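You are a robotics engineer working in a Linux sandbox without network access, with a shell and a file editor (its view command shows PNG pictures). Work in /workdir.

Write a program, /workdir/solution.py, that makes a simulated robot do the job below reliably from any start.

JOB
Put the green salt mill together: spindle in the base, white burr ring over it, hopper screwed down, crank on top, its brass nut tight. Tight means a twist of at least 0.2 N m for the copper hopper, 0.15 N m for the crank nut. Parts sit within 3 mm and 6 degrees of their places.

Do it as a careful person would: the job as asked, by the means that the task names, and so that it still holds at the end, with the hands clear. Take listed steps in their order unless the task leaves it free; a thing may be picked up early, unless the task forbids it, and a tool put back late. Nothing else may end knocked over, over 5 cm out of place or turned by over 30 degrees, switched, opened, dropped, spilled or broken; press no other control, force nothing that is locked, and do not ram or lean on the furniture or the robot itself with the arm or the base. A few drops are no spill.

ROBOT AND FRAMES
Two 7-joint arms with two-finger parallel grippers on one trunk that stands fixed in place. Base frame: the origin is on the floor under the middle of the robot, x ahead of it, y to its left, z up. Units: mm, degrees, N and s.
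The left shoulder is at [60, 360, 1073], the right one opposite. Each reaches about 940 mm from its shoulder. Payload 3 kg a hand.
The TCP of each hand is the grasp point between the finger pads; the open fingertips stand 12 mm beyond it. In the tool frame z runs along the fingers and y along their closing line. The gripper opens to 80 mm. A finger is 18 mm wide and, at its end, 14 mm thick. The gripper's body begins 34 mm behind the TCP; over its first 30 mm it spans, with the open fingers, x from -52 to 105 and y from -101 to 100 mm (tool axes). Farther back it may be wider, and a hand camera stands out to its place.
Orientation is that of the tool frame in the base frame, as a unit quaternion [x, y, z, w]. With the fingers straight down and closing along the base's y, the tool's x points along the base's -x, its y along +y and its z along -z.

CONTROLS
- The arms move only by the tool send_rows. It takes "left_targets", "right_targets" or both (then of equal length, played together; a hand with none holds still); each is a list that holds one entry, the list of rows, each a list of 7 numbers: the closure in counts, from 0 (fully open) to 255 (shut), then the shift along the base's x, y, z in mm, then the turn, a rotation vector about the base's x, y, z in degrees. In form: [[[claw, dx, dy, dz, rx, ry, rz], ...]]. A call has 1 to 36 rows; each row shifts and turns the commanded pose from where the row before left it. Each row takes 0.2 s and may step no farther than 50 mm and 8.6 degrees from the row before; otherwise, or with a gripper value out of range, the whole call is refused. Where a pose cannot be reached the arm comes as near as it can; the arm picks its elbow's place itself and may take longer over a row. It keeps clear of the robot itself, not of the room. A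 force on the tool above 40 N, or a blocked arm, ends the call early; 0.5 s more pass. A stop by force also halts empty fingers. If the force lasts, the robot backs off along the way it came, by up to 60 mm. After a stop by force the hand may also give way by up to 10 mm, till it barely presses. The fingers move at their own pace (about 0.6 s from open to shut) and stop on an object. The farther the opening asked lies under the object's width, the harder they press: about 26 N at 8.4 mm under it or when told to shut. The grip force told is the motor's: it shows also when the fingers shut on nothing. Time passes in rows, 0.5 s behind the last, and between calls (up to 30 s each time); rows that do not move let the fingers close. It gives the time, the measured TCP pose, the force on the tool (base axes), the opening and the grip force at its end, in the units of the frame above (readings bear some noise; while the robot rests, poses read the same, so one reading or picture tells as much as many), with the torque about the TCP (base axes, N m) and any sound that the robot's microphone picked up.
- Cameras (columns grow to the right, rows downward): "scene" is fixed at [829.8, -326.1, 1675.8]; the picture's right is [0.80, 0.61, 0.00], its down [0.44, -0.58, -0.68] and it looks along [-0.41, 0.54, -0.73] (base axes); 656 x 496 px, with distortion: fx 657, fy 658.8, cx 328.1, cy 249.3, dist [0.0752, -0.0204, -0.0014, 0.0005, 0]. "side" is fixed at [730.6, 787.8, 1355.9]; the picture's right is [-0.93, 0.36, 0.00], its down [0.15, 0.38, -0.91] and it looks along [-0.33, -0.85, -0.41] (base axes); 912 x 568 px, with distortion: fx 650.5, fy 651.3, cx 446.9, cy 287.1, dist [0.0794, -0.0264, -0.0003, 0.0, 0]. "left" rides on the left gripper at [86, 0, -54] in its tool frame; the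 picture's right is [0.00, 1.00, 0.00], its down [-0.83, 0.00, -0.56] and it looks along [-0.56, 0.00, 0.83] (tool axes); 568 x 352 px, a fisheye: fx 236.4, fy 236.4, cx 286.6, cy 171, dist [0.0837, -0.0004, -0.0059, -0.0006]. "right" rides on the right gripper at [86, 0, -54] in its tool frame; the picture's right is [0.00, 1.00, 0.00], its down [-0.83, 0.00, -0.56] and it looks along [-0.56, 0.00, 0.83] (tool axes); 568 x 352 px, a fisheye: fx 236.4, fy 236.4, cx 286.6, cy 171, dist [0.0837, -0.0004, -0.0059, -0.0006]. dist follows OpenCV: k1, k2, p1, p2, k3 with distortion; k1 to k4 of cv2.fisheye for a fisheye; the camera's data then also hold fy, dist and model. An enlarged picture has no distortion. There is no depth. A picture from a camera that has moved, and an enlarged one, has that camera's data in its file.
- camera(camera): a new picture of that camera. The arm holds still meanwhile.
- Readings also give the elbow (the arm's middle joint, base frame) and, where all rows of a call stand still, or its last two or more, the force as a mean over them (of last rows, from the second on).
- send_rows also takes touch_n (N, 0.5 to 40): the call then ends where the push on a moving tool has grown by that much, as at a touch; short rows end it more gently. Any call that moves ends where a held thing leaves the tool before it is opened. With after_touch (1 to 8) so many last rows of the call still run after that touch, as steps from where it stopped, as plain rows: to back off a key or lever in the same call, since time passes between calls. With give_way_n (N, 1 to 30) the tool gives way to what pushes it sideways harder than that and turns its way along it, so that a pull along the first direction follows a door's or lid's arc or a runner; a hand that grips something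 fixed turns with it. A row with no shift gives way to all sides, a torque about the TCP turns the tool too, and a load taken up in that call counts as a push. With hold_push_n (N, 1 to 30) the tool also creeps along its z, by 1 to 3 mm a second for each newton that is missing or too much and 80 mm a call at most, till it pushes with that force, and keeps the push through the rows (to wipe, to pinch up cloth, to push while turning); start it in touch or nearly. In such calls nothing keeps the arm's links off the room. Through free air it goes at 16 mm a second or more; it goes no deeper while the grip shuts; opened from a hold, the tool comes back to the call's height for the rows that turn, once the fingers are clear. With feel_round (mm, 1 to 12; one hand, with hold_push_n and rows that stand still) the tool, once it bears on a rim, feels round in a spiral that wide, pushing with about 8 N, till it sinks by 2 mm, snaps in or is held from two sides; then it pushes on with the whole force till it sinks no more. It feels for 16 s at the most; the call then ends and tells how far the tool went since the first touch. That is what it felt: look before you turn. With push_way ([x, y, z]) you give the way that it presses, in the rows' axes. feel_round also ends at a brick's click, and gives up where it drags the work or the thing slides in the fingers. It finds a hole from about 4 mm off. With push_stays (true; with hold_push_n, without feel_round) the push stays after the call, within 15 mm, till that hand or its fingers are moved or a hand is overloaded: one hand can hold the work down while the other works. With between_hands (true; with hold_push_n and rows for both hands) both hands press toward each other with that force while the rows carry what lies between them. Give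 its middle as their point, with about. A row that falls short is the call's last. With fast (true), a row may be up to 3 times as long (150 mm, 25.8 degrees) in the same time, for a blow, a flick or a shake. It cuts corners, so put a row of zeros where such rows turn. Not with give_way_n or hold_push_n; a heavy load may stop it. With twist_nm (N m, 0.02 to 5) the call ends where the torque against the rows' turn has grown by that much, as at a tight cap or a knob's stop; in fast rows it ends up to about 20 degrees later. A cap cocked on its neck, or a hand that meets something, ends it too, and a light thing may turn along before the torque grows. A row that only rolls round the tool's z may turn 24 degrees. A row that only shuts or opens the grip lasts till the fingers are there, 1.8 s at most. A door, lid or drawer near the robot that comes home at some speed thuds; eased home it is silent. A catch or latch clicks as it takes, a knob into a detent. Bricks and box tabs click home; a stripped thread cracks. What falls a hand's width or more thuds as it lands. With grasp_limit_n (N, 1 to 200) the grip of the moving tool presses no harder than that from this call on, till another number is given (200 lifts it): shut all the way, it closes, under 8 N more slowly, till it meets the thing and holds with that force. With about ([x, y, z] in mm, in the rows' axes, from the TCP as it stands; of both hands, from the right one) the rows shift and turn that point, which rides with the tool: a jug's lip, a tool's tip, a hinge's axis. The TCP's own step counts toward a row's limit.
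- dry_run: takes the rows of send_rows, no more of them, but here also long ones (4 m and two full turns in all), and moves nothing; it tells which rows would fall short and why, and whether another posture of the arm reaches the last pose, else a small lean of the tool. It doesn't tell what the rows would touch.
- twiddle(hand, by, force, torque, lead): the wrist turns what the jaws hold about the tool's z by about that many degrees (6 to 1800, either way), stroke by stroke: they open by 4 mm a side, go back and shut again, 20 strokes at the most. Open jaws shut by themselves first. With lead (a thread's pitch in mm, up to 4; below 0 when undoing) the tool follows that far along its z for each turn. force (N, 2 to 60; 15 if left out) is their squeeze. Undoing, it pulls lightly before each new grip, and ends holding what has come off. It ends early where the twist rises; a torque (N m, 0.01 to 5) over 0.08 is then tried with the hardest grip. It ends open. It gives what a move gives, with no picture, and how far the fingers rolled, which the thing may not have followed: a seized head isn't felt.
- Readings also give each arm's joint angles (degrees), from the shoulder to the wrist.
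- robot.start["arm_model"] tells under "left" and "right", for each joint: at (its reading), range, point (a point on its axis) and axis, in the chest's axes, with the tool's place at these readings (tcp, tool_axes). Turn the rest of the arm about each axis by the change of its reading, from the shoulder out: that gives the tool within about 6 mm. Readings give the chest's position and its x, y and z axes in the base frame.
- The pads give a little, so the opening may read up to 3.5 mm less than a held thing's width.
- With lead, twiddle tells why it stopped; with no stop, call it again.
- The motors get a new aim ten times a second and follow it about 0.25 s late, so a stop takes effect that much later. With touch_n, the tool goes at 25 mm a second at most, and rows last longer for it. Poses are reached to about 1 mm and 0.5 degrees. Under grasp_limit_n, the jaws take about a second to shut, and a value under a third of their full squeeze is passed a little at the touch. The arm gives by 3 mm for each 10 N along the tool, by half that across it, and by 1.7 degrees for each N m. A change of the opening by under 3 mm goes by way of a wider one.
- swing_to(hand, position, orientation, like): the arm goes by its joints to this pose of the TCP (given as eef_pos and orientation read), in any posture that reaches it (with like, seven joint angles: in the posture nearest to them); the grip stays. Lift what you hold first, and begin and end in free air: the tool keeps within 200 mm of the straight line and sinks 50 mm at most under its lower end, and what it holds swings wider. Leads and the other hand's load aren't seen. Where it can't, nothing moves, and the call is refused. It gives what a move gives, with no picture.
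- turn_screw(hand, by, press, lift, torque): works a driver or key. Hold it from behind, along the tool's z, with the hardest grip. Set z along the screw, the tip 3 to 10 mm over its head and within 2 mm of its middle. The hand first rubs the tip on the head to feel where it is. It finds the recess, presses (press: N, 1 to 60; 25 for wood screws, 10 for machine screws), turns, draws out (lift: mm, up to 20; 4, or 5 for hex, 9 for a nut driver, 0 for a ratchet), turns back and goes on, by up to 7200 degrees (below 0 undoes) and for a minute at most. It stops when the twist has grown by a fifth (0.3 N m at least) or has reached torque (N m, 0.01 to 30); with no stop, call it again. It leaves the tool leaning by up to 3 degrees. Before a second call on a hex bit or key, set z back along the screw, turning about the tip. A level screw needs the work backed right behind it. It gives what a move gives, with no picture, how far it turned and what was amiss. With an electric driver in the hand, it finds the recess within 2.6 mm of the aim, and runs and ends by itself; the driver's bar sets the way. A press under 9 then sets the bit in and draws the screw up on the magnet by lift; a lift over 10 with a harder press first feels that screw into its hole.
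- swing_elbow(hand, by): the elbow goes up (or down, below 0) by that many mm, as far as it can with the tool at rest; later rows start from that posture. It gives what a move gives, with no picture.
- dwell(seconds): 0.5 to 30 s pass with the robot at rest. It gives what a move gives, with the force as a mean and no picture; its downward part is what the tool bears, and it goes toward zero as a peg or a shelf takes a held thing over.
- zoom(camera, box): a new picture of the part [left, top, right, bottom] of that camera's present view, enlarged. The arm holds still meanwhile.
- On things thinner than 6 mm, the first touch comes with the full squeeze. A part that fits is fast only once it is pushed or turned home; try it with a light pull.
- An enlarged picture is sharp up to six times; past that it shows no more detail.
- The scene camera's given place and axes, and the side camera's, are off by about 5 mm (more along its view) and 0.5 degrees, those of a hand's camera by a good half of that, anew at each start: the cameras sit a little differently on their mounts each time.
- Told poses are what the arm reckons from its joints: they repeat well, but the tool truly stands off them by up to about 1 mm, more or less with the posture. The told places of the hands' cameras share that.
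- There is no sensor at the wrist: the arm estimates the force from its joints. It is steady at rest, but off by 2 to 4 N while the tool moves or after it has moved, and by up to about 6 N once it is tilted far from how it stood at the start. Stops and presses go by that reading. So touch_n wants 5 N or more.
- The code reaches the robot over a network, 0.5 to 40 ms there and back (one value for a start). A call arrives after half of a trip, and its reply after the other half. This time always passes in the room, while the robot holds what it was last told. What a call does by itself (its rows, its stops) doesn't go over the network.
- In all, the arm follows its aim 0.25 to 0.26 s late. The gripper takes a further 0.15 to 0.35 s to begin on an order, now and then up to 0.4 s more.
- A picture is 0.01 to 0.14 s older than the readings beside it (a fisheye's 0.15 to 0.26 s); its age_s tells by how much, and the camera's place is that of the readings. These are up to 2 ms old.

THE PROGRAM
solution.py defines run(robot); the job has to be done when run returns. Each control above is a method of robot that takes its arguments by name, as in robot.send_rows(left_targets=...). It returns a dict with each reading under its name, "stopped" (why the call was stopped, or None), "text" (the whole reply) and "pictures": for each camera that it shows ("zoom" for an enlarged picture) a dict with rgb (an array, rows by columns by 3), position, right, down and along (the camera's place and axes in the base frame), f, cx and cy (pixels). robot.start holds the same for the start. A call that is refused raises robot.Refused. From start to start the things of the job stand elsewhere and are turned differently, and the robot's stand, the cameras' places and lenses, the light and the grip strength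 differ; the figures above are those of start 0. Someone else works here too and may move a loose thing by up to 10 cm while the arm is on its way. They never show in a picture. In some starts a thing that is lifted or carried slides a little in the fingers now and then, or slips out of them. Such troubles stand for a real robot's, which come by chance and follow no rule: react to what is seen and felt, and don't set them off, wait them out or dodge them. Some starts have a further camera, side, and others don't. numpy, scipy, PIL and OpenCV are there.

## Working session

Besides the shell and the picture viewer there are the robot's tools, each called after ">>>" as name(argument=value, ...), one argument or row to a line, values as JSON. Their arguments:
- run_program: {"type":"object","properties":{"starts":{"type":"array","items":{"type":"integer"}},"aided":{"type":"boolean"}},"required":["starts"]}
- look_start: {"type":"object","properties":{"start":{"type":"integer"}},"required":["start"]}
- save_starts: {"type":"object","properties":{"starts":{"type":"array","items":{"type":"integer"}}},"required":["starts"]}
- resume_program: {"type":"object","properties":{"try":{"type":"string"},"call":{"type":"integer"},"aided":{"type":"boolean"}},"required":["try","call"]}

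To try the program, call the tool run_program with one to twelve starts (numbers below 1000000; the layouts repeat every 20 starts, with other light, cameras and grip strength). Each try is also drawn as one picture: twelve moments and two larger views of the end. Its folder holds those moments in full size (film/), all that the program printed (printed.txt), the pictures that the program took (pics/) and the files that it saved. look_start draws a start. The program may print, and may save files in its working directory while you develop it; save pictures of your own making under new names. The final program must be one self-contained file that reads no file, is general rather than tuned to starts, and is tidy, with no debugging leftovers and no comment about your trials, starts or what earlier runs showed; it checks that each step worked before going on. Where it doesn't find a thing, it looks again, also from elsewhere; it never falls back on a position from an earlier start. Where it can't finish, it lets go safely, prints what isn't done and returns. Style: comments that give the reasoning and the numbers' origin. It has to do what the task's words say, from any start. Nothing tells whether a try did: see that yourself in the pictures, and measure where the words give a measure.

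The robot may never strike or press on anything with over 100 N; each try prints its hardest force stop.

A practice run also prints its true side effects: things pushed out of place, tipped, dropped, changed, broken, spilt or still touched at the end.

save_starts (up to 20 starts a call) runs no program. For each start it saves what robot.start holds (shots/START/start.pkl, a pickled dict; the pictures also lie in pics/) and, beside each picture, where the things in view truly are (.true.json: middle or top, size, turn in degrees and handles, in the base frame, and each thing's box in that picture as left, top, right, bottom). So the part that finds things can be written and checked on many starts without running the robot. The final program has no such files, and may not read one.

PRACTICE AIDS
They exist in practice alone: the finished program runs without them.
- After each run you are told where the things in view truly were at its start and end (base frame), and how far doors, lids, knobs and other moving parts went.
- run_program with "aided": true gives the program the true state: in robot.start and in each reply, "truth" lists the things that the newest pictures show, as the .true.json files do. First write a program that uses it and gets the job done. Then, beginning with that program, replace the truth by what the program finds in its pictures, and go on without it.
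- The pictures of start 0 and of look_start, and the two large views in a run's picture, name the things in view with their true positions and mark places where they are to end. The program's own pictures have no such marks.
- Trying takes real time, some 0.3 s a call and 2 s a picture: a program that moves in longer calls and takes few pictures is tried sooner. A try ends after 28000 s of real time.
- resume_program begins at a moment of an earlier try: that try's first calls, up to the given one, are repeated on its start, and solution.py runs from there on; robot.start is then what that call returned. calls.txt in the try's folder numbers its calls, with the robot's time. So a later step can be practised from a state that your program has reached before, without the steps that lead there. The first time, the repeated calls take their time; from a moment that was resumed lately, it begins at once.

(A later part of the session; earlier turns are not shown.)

```bash
cd /workdir && wc -l src/*.py && cat src/0_head.py src/4_arm.py
```

```text
   11 src/0_head.py
  198 src/1_geometry.py
  153 src/2_shapes.py
  292 src/3_vision.py
  257 src/4_arm.py
  179 src/5_table.py
  731 src/6_job.py
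 1821 total
"""Put the salt mill together: spindle, burr ring, hopper, crank, nut."""
import contextlib
import itertools

import cv2
import numpy as np
from scipy.spatial.transform import Rotation

EX, EY, EZ = np.eye(3)


# ---------------------------------------------------------------------------
# Moving
# ---------------------------------------------------------------------------

DOWN = np.diag([-1.0, 1.0, -1.0])     # fingers down, closing along the base's y
SHUT = 255
PARK = np.array([330, 500])           # where the left hand waits; the right one opposite


class Trouble(Exception):
    """A step did not go as planned."""


class Lost(Trouble):
    """A thing was not seen from any lookout."""


def facing(yaw, tilt=0.0):
    """Fingers down, turned by yaw; with tilt they point ahead, the camera passing under."""
    return turn(EZ * yaw) @ DOWN @ turn(-EY * tilt)


def closure_for(width):
    return int(round(SHUT * (1 - min(width, 80) / 80)))


def opening_for(part, skew=0.0):
    """8 mm to spare on each side, also for 18 mm wide fingers that stand askew to the part."""
    skew = np.radians(abs(skew))
    return (part.width + 18 * np.sin(skew)) / np.cos(skew) + 16


def skew_of(pose, hand):
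    return 90 - angle_between(pose.axis, hand.R[:, 1])


def squared(pose, hand):
    """The pose that the closing pads give a part: its axis square to their closing line."""
    way = unit(np.cross(hand.R[:, 1], pose.axis))
    return pose.turned(way * skew_of(pose, hand), hand(EZ * PAD_MIDDLE))


def room_for(hand, opening, cloud):
    """The least gap between a cloud of points and a hand on its way straight down to that pose."""
    return gap(BODY + fingers(opening), [hand.shifted(EZ * up) for up in range(0, 200, 20)], cloud)


def straightened(hand):
    return Pose(hand.p, swing(hand.axis, -EZ) @ hand.R)


def wrist_of(hand):
    return hand(-210 * EZ)


class Arm:
    def __init__(self, robot, name, readings):
        self.robot, self.name, self.readings = robot, name, readings
        self.side = 1 if name == "left" else -1
        self.shoulder = np.array(readings["chest position"]) + robot.start["arm_model"][name]["point"][0]
        self.fisheye = View(robot.start["pictures"][name])
        self.aim = self.pose          # the commanded pose, which rows start from
        self.closure = 0
        self.part = self.held = None  # what it holds, and that part's pose in the tool frame
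        self.misses = 0               # insertions tried with this grip
        self.told_mount = self.mount = self.pose.inverse() @ self.fisheye.camera
        self.calibrated = self.at_rest = False

    @property
    def pose(self):
        return Pose(self.readings[self.name + "_eef_pos"],
                    Rotation.from_quat(self.readings[self.name + "_orientation"]).as_matrix())

    @property
    def width(self):
        return self.readings[self.name + "_width"]

    @property
    def force(self):
        return np.array(self.readings[self.name + "_wrist_force"])

    @property
    def torque(self):
        return np.array(self.readings[self.name + "_ft_torque"])

    def call(self, control, **arguments):
        reply = getattr(self.robot, control)(**arguments)
        self.readings.update(reply)
        self.at_rest = False
        return reply

    def rest(self, seconds=0.8):
        """A picture is up to 0.26 s older than its pose, so the arm must have settled."""
        if not self.at_rest:
            self.call("dwell", seconds=seconds)
            self.at_rest = True

    def easy_yaw(self, point):
        """The yaw at which the last joint is in the middle of its range (+-164) there."""
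        return bearing(np.asarray(point) - self.shoulder) - 45 * self.side

    def yaw_of(self, pose):
        """A pose's turn about its own axis, counted so as not to pass the joint's stop."""
        middle = self.easy_yaw(pose.p)
        return middle + wrap(bearing(-straightened(pose).R[:, 0]) - middle)

    def effort(self, hand):
        """A cost that grows towards the last joint's stop and the end of the arm's reach."""
        roll = abs(self.yaw_of(hand) - self.easy_yaw(hand.p))
        stretch = apart(self.shoulder, wrist_of(hand))
        if roll > 155 or stretch > 830 or apart(wrist_of(hand), PARK * (1, -self.side)) < 280:
            return np.inf
        return (roll / 100) ** 3 + max(0, stretch - 550) / 40

    def rows_to(self, start, goal, step, turn_step=8.0, eased=False):
        yaws = self.yaw_of(start), self.yaw_of(goal)
        leans = turn_of(swing(-EZ, start.axis)), turn_of(swing(-EZ, goal.axis))

        def axes_at(shares):
            return [turn(leans[0] + s * (leans[1] - leans[0])) @ facing(yaws[0] + s * (yaws[1] - yaws[0]))
                    for s in shares]

        probes = axes_at(np.linspace(0, 1, 9))
        degrees = 8 * max(np.linalg.norm(turn_of(b @ a.T)) for a, b in zip(probes, probes[1:]))
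        n = int(max(1, np.ceil(np.linalg.norm(goal.p - start.p) / step), np.ceil(degrees / turn_step)))
        # Half steps at both ends ease the hand in and out of the move.
        shares = np.r_[0, (np.arange(n) + 0.5) / n, 1] if eased else np.linspace(0, 1, n + 1)
        axes = axes_at(shares)
        return [[self.closure, *(goal.p - start.p) * (shares[k + 1] - shares[k]),
                 *turn_of(axes[k + 1] @ axes[k].T)] for k in range(len(shares) - 1)]

    def is_at(self, goal, mm):
        return np.linalg.norm(self.pose.p - goal.p) < mm and turn_between(self.pose, goal) < 0.6 * mm

    def play(self, rows, **options):
        """Send rows; returns why they were stopped, or None."""
        for k in range(0, len(rows), 36):
            part = [[float(v) for v in row] for row in rows[k:k + 36]]
            stopped = self.call("send_rows", **{self.name + "_targets": [part]}, **options)["stopped"]
            for row in part:
                self.aim = Pose(self.aim.p + row[1:4], turn(row[4:]) @ self.aim.R)
            # Over many rows the commanded pose drifts from this reckoning of it.
            if stopped or not self.is_at(self.aim, 1.5):
                self.aim = self.pose
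            if self.has_dropped():
                raise Trouble(f"the {self.part.name} slipped out of the fingers")
            if stopped:
                return stopped
        return None

    def can_reach(self, *goals):
        rows, start = [], self.aim
        for goal in goals:
            rows, start = rows + self.rows_to(start, goal, 400, 45), goal
        try:
            reply = self.robot.dry_run(**{self.name + "_targets": [np.array(rows).tolist()]})
        except self.robot.Refused:
            return False
        return "fall short" not in reply["text"]

    def still(self, n=1):
        return [[self.closure, 0, 0, 0, 0, 0, 0]] * n

    def move(self, goal, step=35.0, turn_step=8.0, **options):
        return self.play(self.rows_to(self.aim, goal, step, turn_step), **options)

    def go(self, *goals, step=35.0):
        """Move through free air; being stopped or falling short is trouble."""
        rows, start = [], self.aim
        for goal in goals:
            rows, start = rows + self.rows_to(start, goal, step, eased=True), goal
        stopped = self.play(rows + self.still())
        if not stopped and not self.is_at(start, 2):
            stopped = self.play(self.rows_to(self.aim, start, 10) + self.still())
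        if stopped:
            raise Trouble(f"the {self.name} arm was stopped: {stopped}")
        if not self.is_at(start, 6):
            raise Trouble(f"the {self.name} arm fell short of its goal")

    def feel_to(self, goal, force=10, step=5.0):
        """Move slowly; a touch ends the move. Returns how far short of the goal it is."""
        self.move(goal, step, turn_step=3, touch_n=force)
        return float(np.linalg.norm(self.pose.p - goal.p))

    def creep(self, goal):
        if np.linalg.norm(goal.p - self.aim.p) > 0.1 or turn_between(goal, self.aim) > 0.1:
            stopped = self.move(goal, 5, turn_step=3, touch_n=10)
            if not self.is_at(goal, 3 if stopped else 6):
                raise Trouble(f"the {self.name} hand did not get through: {stopped or 'out of reach'}")

    def settle_at(self, goal, tolerance=0.4):
        """The joints stick about 0.5 mm off their aim; come again until it is less."""
        for _ in range(4):
            self.rest()
            error = goal.p - self.pose.p
            if np.linalg.norm(error[:2]) < tolerance and abs(error[2]) < 1:
                return
            lean = turn_of(goal.R @ self.pose.R.T)
            if np.linalg.norm(error) > 0.9 or np.linalg.norm(lean) > 0.4:
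                self.aim = self.pose
            self.play(self.rows_to(self.aim, goal.shifted(3 * EZ), 5)
                      + self.rows_to(goal.shifted(3 * EZ), goal, 1.5))
        self.rest()

    def open_to(self, width):
        self.closure = closure_for(width)
        self.play(self.still(2))

    def shut(self, force=200):
        self.closure = SHUT
        self.play(self.still(3), grasp_limit_n=force)

    def let_go(self):
        self.open_to(opening_for(self.part))
        self.part = None

    def grips(self, part):
        """Whether the fingers are shut on something as wide as the part (they read a bit less)."""
        return self.closure == SHUT and -4 < self.width - part.width < 3.5

    def has_dropped(self):
        return self.part is not None and self.closure == SHUT and self.width < 0.4 * self.part.width

    def zoom(self, middle, half):
        """An enlarged picture of the hand's camera, half pixels to each side of middle."""
        self.rest()
        size = np.array(self.fisheye.rgb.shape[1::-1])
        half = float(np.clip(half, 30, size.min() / 2 - 1))
        middle = np.clip(middle, half, size - half)
        box = [int(round(v)) for v in (*(middle - half), *(middle + half))]
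        view = View(self.robot.zoom(camera=self.name, box=box)["pictures"]["zoom"])
        # The camera's axes are told with one more digit than the tool's.
        view.tool = Pose(self.pose.p, view.camera.R @ self.told_mount.R.T)
        view.camera = view.tool @ self.mount
        view.hand = [(Shape(boxes=PALM + fingers(self.width)), view.tool)]
        if self.part:
            view.hand.append((self.part.shape, view.tool @ self.held))
        return view

    def look(self, point, radius):
        """An enlarged picture of what lies within radius mm of a point."""
        self.rest()
        self.fisheye.camera = self.pose @ self.mount
        return self.zoom(self.fisheye.project(point), radius * self.fisheye.scale(point))

    def calibrate(self):
        """The camera sits some 3 mm off its told place; the pads show by how much."""
        if not self.calibrated:
            self.open_to(80)
            view = self.look(self.pose.p, 62)
            seen, score = fit(pad_edges(self.width), view.tool, view, shifts(9, 9, 9))
            if score < 0.55:
                raise Trouble(f"the {self.name} camera does not make out its own fingers")
            self.mount = self.mount.shifted(-view.tool.inverse()(seen.p))
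            self.calibrated = True
```

```bash
cd /workdir && cat src/6_job.py
```

```text
# ---------------------------------------------------------------------------
# The job
# ---------------------------------------------------------------------------

ATTEMPTS = 12
CLEARANCE = 30      # under a carried part, which may slide by half of that in the fingers
HOVER = 230         # TCP over the table when the hand is empty; the finished mill is 179 tall
# Where a part is tried, in its play: ahead, which is along the camera's view, and aside.
PROBES = ((0, 0), (1, 0), (-1, 0), (0, 1), (0, -1), (2, 0), (-2, 0))
# Where the hand looks from: x, y from the mill and the hand's yaw.
LOOKOUTS = ((-150, 0, 0), (0, 130, 0), (0, -130, 0), (-200, 200, 0), (-200, -200, 0),
            (60, 0, 0), (0, 200, -90), (0, -200, 90))


class Job:
    def __init__(self, robot):
        self.robot = robot
        readings = dict(robot.start)
        self.arms = [Arm(robot, name, readings) for name in ("left", "right")]
        self.table = Table()
        self.active = None      # the arm that is out over the table
        self.done = []

    # ----- getting about -----

    def other(self, arm):
        return self.arms[arm is self.arms[0]]

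    def stretch(self, arm, *points):
        return max(apart(arm.shoulder, point) for point in points)

    def safe_height(self, arm, *poses):
        """The TCP's height at which the hand and its load pass over all parts."""
        points = corners(BODY + fingers(80))
        if arm.part:
            points = np.vstack([points, arm.held(arm.part.shape.cloud)])
        hang = max(-(points @ pose.R[2]).min() for pose in poses)
        # While a tilted hand turns, the ends of its palm dip.
        dip = 100 * np.sin(np.radians(max(angle_between(pose.axis, -EZ) for pose in poses))) - 20
        height = self.table.cloud()[:, 2].max(initial=self.table.level + hopper.height) + CLEARANCE
        height += max(hang, dip)
        return height if arm.part else max(height, self.table.level + HOVER)

    def rise(self, arm, height=None):
        height = height or self.safe_height(arm, arm.aim)
        if arm.aim.p[2] < height - 2:
            arm.go(raised(arm.aim, height), step=5 if arm.part else 18)

    def park(self, arm):
        goal = Pose((*PARK * (1, arm.side), self.table.level + 310), DOWN)
        if np.linalg.norm(arm.aim.p - goal.p) > 20:
            self.rise(arm)
            arm.go(goal)

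    def take_turn(self, arm):
        if arm is not self.active:
            self.park(self.other(arm))
            self.active = arm

    def travel(self, arm, goal):
        """Up, across and gently down to the goal."""
        if apart(arm.aim.p, goal.p) > 10 or turn_between(arm.aim, goal) > 8:
            height = self.safe_height(arm, arm.aim, goal)
            self.rise(arm, height)
            arm.go(raised(goal, height), step=20 if arm.part else 35)
        if goal.p[2] > arm.aim.p[2] + 10:
            arm.go(goal, step=18)
        arm.creep(goal)

    # ----- finding things -----

    def missing(self):
        at_hand = [*self.table.places, *self.table.riders, *self.done, *(arm.part for arm in self.arms)]
        return [part for part in (self.table.mill, hopper, block, crank, ring, spindle, nut)
                if part not in at_hand]

    def find_base(self):
        """The table's height is unknown so far, so the arms look from as high as they start."""
        table = self.table
        views = [View(picture) for picture in self.robot.start["pictures"].values()]
        for view in sorted(views, key=lambda view: view.model != "fisheye"):
            if table.middle is None:
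                table.spot_base(view)
        for arm, x in itertools.product(self.arms, (550, 700, 400)):
            if table.middle is None:
                arm.go(Pose((x, 190 * arm.side, 1280), DOWN))
                arm.rest()
                for camera in (arm.name, "scene"):
                    table.spot_base(View(self.robot.camera(camera=camera)["pictures"][camera]))
        if table.middle is None:
            raise Trouble("the base is nowhere to be seen")
        for arm in self.arms:
            arm.calibrate()
        arm = self.go_to_lookout(*LOOKOUTS[0])
        guess = table.places.pop(table.mill)
        view = arm.look(guess(EZ * 30), 90)
        along = Freedom(guess.p - view.camera.p, 35)
        pose, score = table.fit(table.mill, guess, view, [along] + shifts(22, 22), 2.5)
        if score > table.mill.sure:
            table.note(table.mill, pose)

    def go_to_lookout(self, x, y, yaw):
        goal = Pose(self.table.middle + (x, y, 340), facing(yaw))
        for arm in sorted(self.arms, key=lambda arm: (not arm.part, self.stretch(arm, goal.p))):
            if self.stretch(arm, goal.p) < 800:
                self.take_turn(arm)
                if arm.can_reach(goal):
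                    self.travel(arm, goal)
                    return arm
        return None

    def search(self, arm, views):
        """Look in the views for all that is missing: standing first, then fallen over."""
        table = self.table
        for view in views if not arm.part else ():
            table.chart(view)
        for fallen in (False, True):
            for part in self.missing():
                for score, pose in table.candidates(part, views, part.fallen if fallen else (0,))[:3]:
                    if score < 0.8 or fallen:
                        view = arm.look(pose(part.middle), part.radius + 45)
                        pose, score = table.identify(part, pose, view)
                    if score > part.sure:
                        table.note(part, pose)
                        break

    def survey(self, needed):
        """Go from lookout to lookout until no part of the mill is missing."""
        for lookout in LOOKOUTS:
            arm = {*self.missing()} - {block} and self.go_to_lookout(*lookout)
            if arm:
                views = [arm.zoom(arm.fisheye.centre + (shift, -10), 100) for shift in (-72, 72)]
                self.search(arm, views)
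        for part in (self.table.mill, needed):
            if part in self.missing():
                raise Lost(f"the {part.name} is nowhere to be seen")

    def look_round(self, arm, point):
        """Bring all within 170 mm up to date: someone may have moved things meanwhile."""
        view = arm.look(point, 170)
        self.table.review(view)
        self.search(arm, [view])
        return view

    # ----- picking up -----

    def grasps(self, part, pose):
        """Poses of the hand round the part, each with a cost for being unusual."""
        ways = [(yaw, 0) for yaw in range(0, 360, 15)]
        if abs(pose.axis[2]) < 0.9:
            # Beside a tall thing the long palm may only find room askew; the pads then turn a
            # slender part straight, whereas a squat one could end up between them end to end.
            skews = (0, -25, 25, -50, 50) if part is spindle else (0, -15, 15)
            ways = [(bearing(pose.axis) + back + skew, abs(skew) / 2) for back in (0, 180)
                    for skew in skews]
        holds = [(EZ * (grip if pose.axis[2] > -0.5 else part.height - grip), yaw, cost + 1.5 * rank)
                 for rank, grip in enumerate(part.grips) for yaw, cost in ways]
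        if part is crank:
            # By its knob it is only stood up or taken to a better place.
            holds = [((KNOB_X, 0, 29), yaw, cost) for yaw, cost in ways]
        if part is crank and pose.axis[2] > 0.9:
            # With its arm away from the camera, the camera sees the mill past it.
            holds += [(EZ * part.grips[0], bearing(pose.R[:, 0]) + off, cost) for off, cost in
                      ((0, 0), (20, 7), (-20, 7), (180, 15), (160, 22), (200, 22))]
        tilts = (0, -15, 15, -30, 27, -42, -50)
        if part is ring:
            # Only a hand tilted by 42 degrees passes the spindle and takes the ring right down.
            # If it lies, the camera must look into it: only the bore tells its ends apart.
            tilts = (-42, 0, -20, 20) if abs(pose.axis[2]) > 0.9 else (0, -15, 15, 27)
        tips, floor = corners(fingers(part.width)), pose(part.shape.cloud)[:, 2].min()
        for (grip, yaw, cost), tilt in itertools.product(holds, tilts):
            hand = Pose(pose(grip), facing(yaw, tilt)) @ Pose(-EZ * PAD_MIDDLE)
            yield hand.shifted(EZ * max(0, floor + 1.6 - hand(tips)[:, 2].min())), cost

    def plan_grasp(self, part, view=None):
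        """The arm and pose with the most room round the hand; if possible, one that suits the mill."""
        table = self.table
        pose, others = table.pose_of(part), table.cloud(but=part)
        own, rough = pose(part.shape.cloud), view and table.unexplained(view)
        plans = []
        for hand, cost in self.grasps(part, pose):
            skew, gripped = skew_of(pose, hand), squared(pose, hand)
            opening, held = opening_for(part, skew), hand.inverse() @ gripped
            room = min(room_for(hand, opening, others), 2 * gap(BODY, [hand], own),
                       hand(corners(BODY))[:, 2].min() - table.level)
            if room < 2.5 or (abs(skew) > 20 and gap([part.box], [gripped], others) == 0):
                continue
            cost += 90 / room + angle_between(held.axis, -EZ) / 4
            cost += 70 * sum(apart(hand.p, bump.p) < 15 and abs(hand.R[:, 1] @ bump.R[:, 1]) > 0.85
                             for bump in table.bumps)
            if view:
                cost += 60 * sum(table.clutter(view, rough, hand(points)) for points in low_points(opening))
            if not self.landing(part, held, 0, table.mill_cloud(56, but=part)):
                cost += 80 + 2 * self.rest_for(part, held)[0]
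            for arm in self.arms:
                effort = arm.effort(hand) + max(0, self.stretch(arm, table.middle) - 550) / 40
                if view:
                    effort += min(turn_between(arm.aim, hand) / 30, 1.5)
                if np.isfinite(effort):
                    plans.append((cost + effort + (arm is not self.active), arm, hand, held))
        reachable = []
        for cost, arm, hand, held in sorted(plans, key=lambda plan: plan[0])[:60]:
            if len(reachable) > 12 or (reachable and cost > reachable[0][0] + 60):
                break
            self.take_turn(arm)
            if arm.can_reach(self.hover_for(hand), hand):
                if self.plan_placing(arm, part, held):
                    return arm, hand
                reachable.append((cost, arm, hand))
        if not reachable:
            table.places.pop(part, None)
            raise Trouble(f"no hand gets at the {part.name}")
        self.take_turn(reachable[0][1])
        return reachable[0][1:]

    def hover_for(self, hand):
        """Above a grasp; a hand that points ahead would look past the part, so it hangs straight."""
        hand = Pose((*hand.p[:2], self.table.level + HOVER), hand.R)
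        return straightened(hand) if hand.R[2, 0] < 0 else hand

    def hover_over(self, part):
        """Come above the part, as often as it takes for the plan to suit what is seen there."""
        table = self.table
        for _ in range(4):
            self.survey(part)
            arm, hand = self.plan_grasp(part)
            arm.open_to(80)
            self.travel(arm, self.hover_for(hand))
            expected = table.places[part](part.middle)
            view = self.look_round(arm, expected)
            if not {part, table.mill} & {*self.missing()} and apart(table.places[part](part.middle), expected) < 30:
                return self.plan_grasp(part, view)
        raise Trouble(f"the {part.name} is never where it was seen")

    def see_loose(self, arm, part):
        """The last look is from just above the part, where the camera is most exact."""
        pose = self.table.places.pop(part)
        view = arm.look(pose(part.middle), part.radius + 8)
        pose, score = self.table.locate(part, pose, view, 6, rise=1.5)
        if 180 in part.fallen:
            other_way, other_score = self.table.locate(part, part.reversed(pose), view, 3, rise=1)
            if other_score > max(score, part.sure):
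                self.table.places[part] = other_way
                raise Trouble(f"the {part.name} rests the other way round")
        if score < part.sure - 0.1:
            self.table.bumps.append(arm.pose)
            raise Trouble(f"the {part.name} is no longer there")
        self.table.places[part] = pose
        return pose

    def pick(self, part):
        arm, hand = self.hover_over(part)
        pose = self.table.places[part]
        self.travel(arm, raised(hand, pose(part.shape.cloud)[:, 2].max() + 35))
        self.take(arm, part, self.see_loose(arm, part) @ pose.inverse() @ hand)

    def take(self, arm, part, hand):
        pose = self.table.pose_of(part)
        arm.open_to(opening_for(part, skew_of(pose, hand)))
        above = raised(hand, pose(part.shape.cloud)[:, 2].max() + 18)
        arm.creep(above)
        arm.settle_at(above)
        # The fingertips end so close to the table that they must arrive very slowly.
        for goal, step in (hand.shifted(EZ * 3), 4), (hand, 1):
            if arm.feel_to(goal, force=7, step=step) > 3.5:
                self.table.bumps.append(hand)
                raise Trouble(f"the hand met something beside the {part.name}")
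        arm.shut()
        self.table.places.pop(part, None)
        if not arm.grips(part):
            self.table.bumps.append(hand)
            raise Trouble(f"the fingers did not get hold of the {part.name}")
        self.table.riders.pop(part, None)
        arm.part, arm.held, arm.misses = part, arm.pose.inverse() @ squared(pose, arm.pose), 0
        arm.creep(arm.aim.shifted(EZ * 15))

    # ----- putting down -----

    def rest_for(self, part, held):
        """(cost, pose) of the best way to leave a held part on the table, as far as the hand tilts.

        That is upright, else on its side, and the spindle on its side rather than on its pin.
        The last few degrees it topples by itself, but past 110 degrees the nut falls on its head.
        """
        rests = [(np.inf, None)]
        for tilt in range(-60, 61):
            pose = self.table.dropped(part, Pose(R=facing(0, tilt) @ held.R))
            hand = (pose @ held.inverse()).shifted(-EZ * self.table.level)
            if hand(corners(BODY))[:, 2].min() > 4 and hand(corners(fingers(0)))[:, 2].min() > -1:
                lean = angle_between(pose.axis, EZ)
                on_side = abs(lean - (spindle.fallen[0] if part is spindle else 87))
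                cost = min(lean + 50 * (part is spindle), 25 + on_side + 2 * max(0, lean - 100))
                rests.append((cost, pose))
        return min(rests, key=lambda rest: rest[0])

    def landing(self, part, held, yaw, others):
        """The part's pose when it bears on the mill, and the room round the hand then; or None."""
        table = self.table
        pose = Pose(table.middle + EZ * part.lands, turn(EZ * yaw))
        hand = pose @ held.inverse()
< truncated lines 301-425 >
                if part is crank:
                    yaw += wrap(bearing(end.R[:, 0]) - yaw, 60)
            landing = there and self.landing(part, arm.held, yaw, table.cloud())
            pose = landing and landing[0].shifted(shift)
            # A large correction would bring errors of the arm's own with it: look again from there.
            better = pose and self.lookout_for(part, arm.held, pose)
            if better and np.linalg.norm(better.p - arm.pose.p) < 7 and turn_between(better, arm.pose) < 8:
                return pose
        raise Trouble(f"the {part.name} cannot be lined up with the mill")

    def insert(self, arm):
        part = arm.part
        arm.misses += 1
        pose = self.line_up(arm)
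        goal = pose @ arm.held.inverse()
        entry = EZ * (self.table.level + part.entry - pose.p[2])
        arm.creep(raised(goal.shifted(entry), arm.aim.p[2]))
        arm.creep(goal.shifted(entry))
        closing = goal.R[:, 1]
        for ahead, aside in PROBES:
            probe = goal.shifted(part.play * (ahead * np.cross(closing, EZ) + aside * closing))
            arm.creep(probe.shifted(entry))
            arm.settle_at(probe.shifted(entry))
            # Sliding down a chamfer can take more than the lightest touch.
            for force in (6, 12):
                arm.feel_to(probe.shifted(-EZ * (0 if part is ring else 4)), force, step=1.5)
                arm.rest()
                high = arm.pose.p[2] - goal.p[2]
                if high < 2.2:
                    arm.let_go()
                    self.table.riders[part] = Pose(EZ * part.lands, pose.R)
                    return
            entry = EZ * (high + 3)
            arm.creep(probe.shifted(entry))
        raise Trouble(f"the {part.name} caught {high:.0f} mm above its place")

    def put_down(self, arm):
        """Leave the held part on a bare spot with room round it, to take it anew or for good."""
        part, table = arm.part, self.table
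        with contextlib.suppress(Trouble):
            self.see_held(arm)
        others, opening, bare = table.cloud(), opening_for(part), table.bare_room()
        rest = self.rest_for(part, arm.held)[1] or table.dropped(part, arm.pose @ arm.held)
        rest = rest.shifted(-rest(part.middle) * (1, 1, 0))
        places = table.ground.reshape(*bare.shape, 3)[::5, ::5][bare[::5, ::5] > 20]
        plans = []
        for place, yaw in itertools.product(places, range(0, 360, 30)):
            pose = Pose(place * (1, 1, 0), turn(EZ * yaw)) @ rest
            hand = pose @ arm.held.inverse()
            # A part on its side may roll a little, so it needs bare table all round.
            under = np.vstack([pose(corners([part.box])), hand(corners(fingers(opening)[::2]))])
            margin = sample(bare, (under - table.ground[0])[None, :, :2] / 5).min()
            cost = arm.effort(hand) + apart(place, table.middle) / 60
            if margin > 5 and cost < 12:
                plans.append((cost + 150 / min(margin, 50), pose, hand))
        best = np.inf, None
        for cost, pose, hand in sorted(plans, key=lambda plan: plan[0])[:400]:
            room = min(gap([part.box], [pose], others), room_for(hand, opening, others))
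            cost += 400 / (1 + min(room, room_for(next(self.grasps(part, pose))[0], opening, others)))
            if room > 5 and cost < best[0] and arm.can_reach(raised(hand, hand.p[2] + 150), hand):
                best = cost, hand
        hand = best[1]
        if not hand:
            raise Trouble(f"there is no place to put the {part.name} down")
        self.travel(arm, raised(hand, self.safe_height(arm, hand)))
        # It may hang lower than it did, so any touch near the table will do.
        if arm.feel_to(hand.shifted(-EZ * 10), force=8, step=3) > 35:
            table.bare &= np.linalg.norm((table.ground - hand.p)[:, :2], axis=1) > 40
            raise Trouble(f"the {part.name} met something on its way down")
        table.note(part, table.dropped(part, arm.pose @ arm.held))
        arm.let_go()

    # ----- checking and tightening -----

    def see_crank(self, arm):
        """How the crank is turned on the mill; until the nut is tight it sags by up to 6 degrees."""
        table = self.table
        hub = table.pose_of(crank).p
        view = arm.look(hub + EZ * 15, 105)
        pose, _ = table.fit(crank, Pose(hub, turn(EY * 4)), view, [Freedom(EZ, 180, hub)], 2)
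        freedoms = [Freedom(pose.R[:, 1], 6, hub), Freedom(EZ, 4, hub)] + shifts(0.6, 0.6, 1)
        pose, score = table.fit(crank, pose, view, freedoms, 1)
        table.riders[crank] = Pose(hub - table.middle, pose.R)
        return score > crank.sure

    def see_rider(self, arm, part):
        """The pose, from the mill's middle, of a part on it (on the axis, else askew); or None."""
        table, shape, sure = self.table, part.shape, part.sure
        guess = Pose(table.middle + EZ * (part.seat + 5))
        if part is crank:
            # The dark hub hardly shows against the hopper's inside, but its arm vouches for it.
            sure -= 0.15 if self.see_crank(arm) else 0
            shape, guess.R = HUB, table.riders[crank].R
        middle = shape.cloud.mean(0)
        radius = np.linalg.norm(shape.cloud - middle, axis=1).max()
        view = arm.look(guess(middle), radius + 12)
        pose, score = table.fit(part, guess, view, shifts(1.5, 1.5, 8), 0.8, shape)
        if score < sure + 0.05:
            freedoms = [Freedom(way, 24, guess(middle)) for way in (EX, EY)] + shifts(4, 4, 12)
            step = max(radius / 11, 1.5)
            askew = table.fit(part, guess.shifted(EZ * 5), view, freedoms, step, shape)
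            pose, score = plainest([(pose, score), askew])
        if score < sure:
            return None
        table.riders[part] = Pose(-table.middle) @ pose
        return table.riders[part]

    def over_mill(self, turned):
        """Bring an empty hand above the mill, which it measures; returns that arm."""
        for _ in range(4):
            self.survey(self.table.mill)
            arm = self.active
            if not arm or self.stretch(arm, self.table.middle) > 780:
                arm = min(self.arms, key=lambda arm: self.stretch(arm, self.table.middle))
            self.take_turn(arm)
            easy = arm.easy_yaw(self.table.middle)
            yaw = np.clip(arm.yaw_of(arm.aim) + turned, easy - 130, easy + 130)
            self.travel(arm, Pose(self.table.middle + EZ * HOVER, facing(yaw)))
            if self.see_mill(arm):
                return arm
        raise Trouble("the mill is never where it was seen")

    def check_seat(self, part, highest):
        """Make sure that it is straight on the mill and no higher; returns the arm above it.

        The job allows 3 mm and 6 degrees; the crank sags that much until the nut is tight.
        """
        for turned in (0, 70, -140):
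            arm = self.over_mill(turned)
            pose = self.see_rider(arm, part)
            if pose:
                break
        else:
            del self.table.riders[part]
            raise Trouble(f"the {part.name} is not on the mill")
        off = np.linalg.norm(pose.p - EZ * np.clip(pose.p[2], part.seat, highest))
        lean = angle_between(pose.axis, EZ)
        if off > 3 or lean > (13 if part is crank else 6):
            # Once its thread has caught, it would take the whole mill along.
            if pose.p[2] > part.lands - 1.5:
                self.lift_off(part)
            raise Trouble(f"the {part.name} sat {off:.1f} mm and {lean:.0f} degrees off")
        return arm

    def lift_off(self, part):
        arm, hand = self.plan_grasp(part)
        self.travel(arm, raised(hand, self.table.level + HOVER))
        self.take(arm, part, hand)

    def screw_down(self, arm, part, grip, pitch, torque):
        """Turn the part until it stops on its seat; the TCP stays grip mm above its foot."""
        arm.open_to(opening_for(part))
        left = self.table.riders[part].p[2] - part.seat
        for _ in range(6):
            hand = Pose(self.table.pose_of(part).p + EZ * grip, facing(arm.yaw_of(arm.aim)))
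            arm.creep(hand)
            arm.settle_at(hand)
            reply = arm.call("twiddle", hand=arm.name, by=1080, force=15, torque=torque, lead=pitch)
            arm.aim, arm.closure = arm.pose, closure_for(arm.width)
            if not self.see_rider(arm, part):
                raise Trouble(f"the {part.name} cannot be made out on the mill")
            before, left = left, self.table.riders[part].p[2] - part.seat
            # A whole call takes it down by 3 mm or more; its height is seen to about 1 mm.
            stuck = before - left < 1
            if left < 2.5 and (stuck or "stopped:" in reply["text"]):
                return
            if stuck:
                break
        raise Trouble(f"the {part.name} stays {left:.1f} mm above its seat")

    def roll_tight(self, arm, part, degrees):
        """Turn on clockwise with the hardest grip, yielding after every 20 degrees or less."""
        yaw = arm.easy_yaw(arm.aim.p) + degrees / 2 if degrees > 30 else arm.yaw_of(arm.aim)
        arm.go(Pose(arm.aim.p, facing(yaw)))
        arm.shut()
        if not arm.grips(part):
            raise Trouble(f"the fingers did not get hold of the {part.name}")
        for turned in np.linspace(0, degrees, 2 + degrees // 21)[1:]:
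            arm.move(Pose(arm.aim.p, facing(yaw - turned)), turn_step=min(7, degrees / 4))
            yield
        arm.open_to(opening_for(part))

    def tighten_hopper(self):
        """The heavy base slips on the table only at 0.35 N m, which sets the torque."""
        arm = self.check_seat(hopper, hopper.lands + 1)
        # Gripping its top 15 mm keeps the palm off the spindle's tip.
        self.screw_down(arm, hopper, 70, 2.0, 0.3)
        list(self.roll_tight(arm, hopper, 8))

    def block_crank(self, arm):
        """Hold level fingers in the knob's way, or spindle and crank would turn with the nut."""
        middle = self.table.middle
        for off, opening in itertools.product((50, 40, 60, 30, 70), (0, 54)):
            # Straight from the shoulder the wrist would come too near it.
            way = bearing(arm.shoulder - middle) - arm.side * off
            stop = Pose(middle + 82 * heading(way) + EZ * 161, facing(way + 180, 90))
            way_in = [stop.shifted(out * heading(way)) for out in (0, 12, 24, 36, 48)]
            above = stop.shifted(80 * heading(way) + EZ * 75)
            if gap(fingers(opening), way_in, self.table.cloud()) > 5 and arm.can_reach(above, way_in[-1], stop):
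                arm.open_to(opening)
                arm.go(above, way_in[-1], step=25)
                arm.creep(stop)
                arm.open_to(min(opening, 28))
                return heading(way - 90)
        raise Trouble(f"the {arm.name} hand cannot reach the crank's knob")

    def unblock_crank(self, arm):
        if abs(arm.aim.axis[2]) < 0.1 and not arm.part:
            arm.open_to(arm.width + 20 * (arm.width > 10))
            arm.go(arm.aim.shifted(-70 * arm.aim.axis), step=15)
            self.park(arm)

    def tighten_nut(self):
        arm = self.check_seat(nut, nut.lands + 1)
        if not self.see_crank(arm):
            raise Trouble("the crank cannot be made out")
        helper = self.other(arm)
        push = self.block_crank(helper)
        self.screw_down(arm, nut, 14, 1.0, 0.25)
        # The nut tightens over a further third of a turn, until the pads slip at 0.2 N m or more.
        # The knob's push on the other hand peaks at each slip and tells that twist to 0.05 N m.
        for _ in range(3):
            pushes = [helper.force @ push for _ in self.roll_tight(arm, nut, 240)]
            arm.rest(2)
            twist = (np.mean(sorted(pushes)[-3:]) - helper.force @ push) * KNOB_X / 1000
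            if twist > 0.2:
                break
        if twist < 0.12:
            raise Trouble(f"the nut takes a twist of only {twist:.2f} N m")
        self.unblock_crank(helper)

    # ----- the whole -----

    def recover(self):
        """After trouble: find out what the hands still hold, and take them up out of the way."""
        for arm in self.arms:
            arm.rest()
            arm.aim = arm.pose
            if arm.has_dropped():
                if apart(arm.pose.p, self.table.middle) < 40:
                    self.table.riders[arm.part] = Pose(EZ * arm.part.lands)
                else:
                    self.table.places[arm.part] = self.table.dropped(arm.part, arm.pose @ arm.held)
                arm.part = None
            self.unblock_crank(arm)
            if not arm.part and arm.closure == SHUT:
                arm.open_to(arm.width + 14)
        for arm in self.arms:
            try:
                self.rise(arm)
            except Trouble:
                if arm.has_dropped():
                    raise
                # A tilted hand may not get as high as one that hangs straight.
                arm.go(raised(straightened(arm.pose), self.table.level + HOVER), step=10)

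    def mount(self, part):
        attempts = ATTEMPTS
        while attempts > 0:
            try:
                if attempts < ATTEMPTS:
                    self.recover()
                if self.active.part and self.active.misses >= 3:
                    self.put_down(self.active)
                if part not in self.table.riders:
                    if not self.active.part:
                        self.pick(part)
                    self.insert(self.active)
                if part is hopper:
                    self.tighten_hopper()
                if part is nut:
                    self.tighten_nut()
                self.check_seat(part, part.seat)
                if part in (ring, hopper):
                    self.table.fix(part)
                self.done.append(part)
                return
            except (Trouble, self.robot.Refused) as trouble:
                print(f"{part.name}: {trouble}")
                attempts -= ATTEMPTS // 2 if isinstance(trouble, Lost) else 1
        raise Trouble(f"the {part.name} could not be mounted")

    def withdraw(self):
        """Put down what is still held and take the hands clear."""
        for _ in range(3) if self.table.middle is not None else ():
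            try:
                self.recover()
                for arm in sorted(self.arms, key=lambda arm: not arm.part):
                    if arm.part:
                        self.put_down(arm)
                    self.park(arm)
                return
            except (Trouble, self.robot.Refused) as trouble:
                print(f"While withdrawing: {trouble}")


def run(robot):
    job = Job(robot)
    try:
        job.find_base()
        for part in PARTS:
            job.mount(part)
        print("The mill is together.")
    except (Trouble, robot.Refused) as trouble:
        print(f"Gave up: {trouble}. Not done:", ", ".join(p.name for p in PARTS if p not in job.done))
    job.withdraw()
```

```bash
cd /workdir && sed -n 295,430p src/6_job.py
```

```text
    def landing(self, part, held, yaw, others):
        """The part's pose when it bears on the mill, and the room round the hand then; or None."""
        table = self.table
        pose = Pose(table.middle + EZ * part.lands, turn(EZ * yaw))
        hand = pose @ held.inverse()
        if apart(hand.p, pose.p) > 30 or not self.lookout_for(part, held, pose):
            return None
        if wrist_of(hand)[2] < table.level + 130:
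            return None     # the wrist's housing stands out by about that much
        if part is hopper and held.axis[0] > 0.7:
            return None     # right under the camera, it would hide the mill
        if part is ring:
            # The fingers stop at the pocket's rim; by then the ring must be well inside it.
            short = max(0, table.level + 69.5 - hand(corners(fingers(part.width)))[:, 2].min())
            pose, hand = pose.shifted(EZ * short), hand.shifted(EZ * short)
            if short > 10.5:
                return None
        room = min(gap(BODY, [hand.shifted(EZ * up) for up in range(0, 100, 20)], others),
                   hand(corners(BODY))[:, 2].min() - table.level - 20)
        return (pose, room) if room > 1.5 else None

    def plan_placing(self, arm, part, held):
        """How the part is best turned on the mill, given its pose in the hand."""
        plans, others = [], self.table.cloud(but=part)
        for yaw in range(0, 360, 15):
            hand = Pose(self.table.middle, turn(EZ * yaw)) @ held.inverse()
            roll = abs(arm.yaw_of(hand) - arm.easy_yaw(hand.p))
            # The crank turns by up to 30 degrees more to suit the hexagon.
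            landing = roll < (120 if part is crank else 155) and self.landing(part, held, yaw, others)
            if landing:
                pose, room = landing
                cost = 30 / room + (roll / 70) ** 2 + max(0, self.stretch(arm, wrist_of(hand)) - 620) / 50
                if part is crank and nut in self.table.places:
                    # The knob must not stand over the hand's way to the nut.
                    cost += max(0, 220 - apart(pose(EX * KNOB_X), self.table.places[nut].p)) / 10
                plans.append((cost, pose))
        for _, pose in sorted(plans, key=lambda plan: plan[0])[:10]:
            if arm.can_reach(self.lookout_for(part, held, pose), pose @ held.inverse()):
                return pose
        return None

    def lookout_for(self, part, held, pose):
        """The hand's pose with the part clear above the mill and the camera able to see both.

        The picture reaches 40 degrees up and down; a tilted hand backs off to keep the mill in it.
        """
        table = self.table
        hand = raised(pose, table.mill_cloud(95)[:, 2].max() + CLEARANCE) @ held.inverse()
        if part is crank and held.R[0, 0] > 0:
            # Its arm lies under the camera, which must look past it at the spindle.
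            hand = hand @ Pose(EY * (25 if held.R[1, 0] > -0.15 else -25))
        for distance in range(45, 230, 4):
            lookout = hand.shifted(-distance * hand.axis * (1, 1, 0))
            camera = lookout @ self.arms[0].told_mount
            if angle_between(camera.axis, table.middle + EZ * 0.7 * table.mill.height - camera.p) < 36:
                return lookout
        return None

    def see_held(self, arm):
        """A part may have slid or turned between the pads."""
        part = arm.part
        view = arm.look((arm.pose @ arm.held)(part.middle), part.radius + 12)
        guess, closing, pads = view.tool @ arm.held, view.tool.R[:, 1], view.tool(EZ * PAD_MIDDLE)
        axes = np.c_[np.cross(closing, guess.axis), closing, guess.axis]
        view.blockers = view.hand[:1]

        def spin(pose, span):
            return [] if part.round else [Freedom(pose.axis, span, pose.p)]

        def slid(pitch, across, along, skew=0.7):
            # Its weight can only draw it downward.
            pose = guess.shifted(-0.6 * (along - 1) * guess.axis)
            freedoms = [Freedom(closing, pitch, pads), Freedom(axes[:, 0], skew, pads)]
            freedoms += shifts(across, 1, along, axes=axes)
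            pose, _ = fit(part.shape, pose, view, spin(pose, 14) + freedoms, 1.0)
            freedoms = [Freedom(closing, min(pitch, 2), pads), Freedom(axes[:, 0], min(skew, 2), pads)]
            freedoms += spin(pose, 3) + shifts(0.6, 0.6, 0.6, axes=axes)
            return fit(part.shape, pose, view, freedoms, 0.7)

        reach = 5 if part is crank else min(0.6 * part.height, 18)
        pose, score = plainest([slid(8 if part is crank else 0.5, 0.6, 1), slid(20, 0.6, reach)])
        if score < part.sure + 0.1:
            # The pads do not always square a short part that they took askew.
            pose, score = plainest([(pose, score), slid(12, 2, 4, 15), slid(30, 8, reach)])
        if score < part.sure:
            raise Trouble(f"the {part.name} cannot be made out in the hand")
        arm.held = view.tool.inverse() @ pose

    def see_mill(self, arm):
        """Measure the mill from close by; returns whether it is there."""
        table, mill = self.table, self.table.mill
        view = arm.look(table.middle + EZ * mill.height * 0.7, 75)
        pose, score = table.locate(mill, table.places[mill], view, 6, rise=3)
        if score < mill.sure + 0.15:
            pose, score = plainest([(pose, score), table.locate(mill, pose, view, 30, rise=1)])
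        if score < mill.sure:
            del table.places[mill]
            self.look_round(arm, table.middle)
            return False
        table.note(mill, pose)
        return True

    def see_spindle_end(self, arm):
        guess = Pose(self.table.middle + EZ * spindle.seat)
        view = arm.look(guess(EZ * 106), 16)
        freedoms = [Freedom(EZ, 30, guess.p)] + shifts(2, 2, 0.5)
        pose, score = self.table.fit(spindle, guess, view, freedoms, 0.25, SPINDLE_END)
        if score < spindle.sure and arm.part is crank:
            raise Trouble("the spindle's hexagon cannot be made out")
        # Seen from the side, the thread's outline is ragged; for the nut the mill's axis will do.
        return guess if score < spindle.sure else pose

    def line_up(self, arm):
        """Bring the held part over the mill; returns the pose in which it will land."""
        part, table, pose = arm.part, self.table, None
        for _ in range(6):
            if table.mill not in table.places:
                self.survey(table.mill)
                self.take_turn(arm)
            pose = pose or self.plan_placing(arm, part, arm.held)
            if not pose:
                arm.misses += 3
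                raise Trouble(f"as it is held, the {part.name} cannot be brought to the mill")
            self.travel(arm, self.lookout_for(part, arm.held, pose))
            self.see_held(arm)
            yaw, shift = bearing(pose.R[:, 0]), 0
            there = self.see_mill(arm)
            if there and part in (crank, nut):
                end = self.see_spindle_end(arm)
                shift = end.p - EZ * spindle.seat - table.middle
                if part is crank:
                    yaw += wrap(bearing(end.R[:, 0]) - yaw, 60)
            landing = there and self.landing(part, arm.held, yaw, table.cloud())
            pose = landing and landing[0].shifted(shift)
            # A large correction would bring errors of the arm's own with it: look again from there.
```

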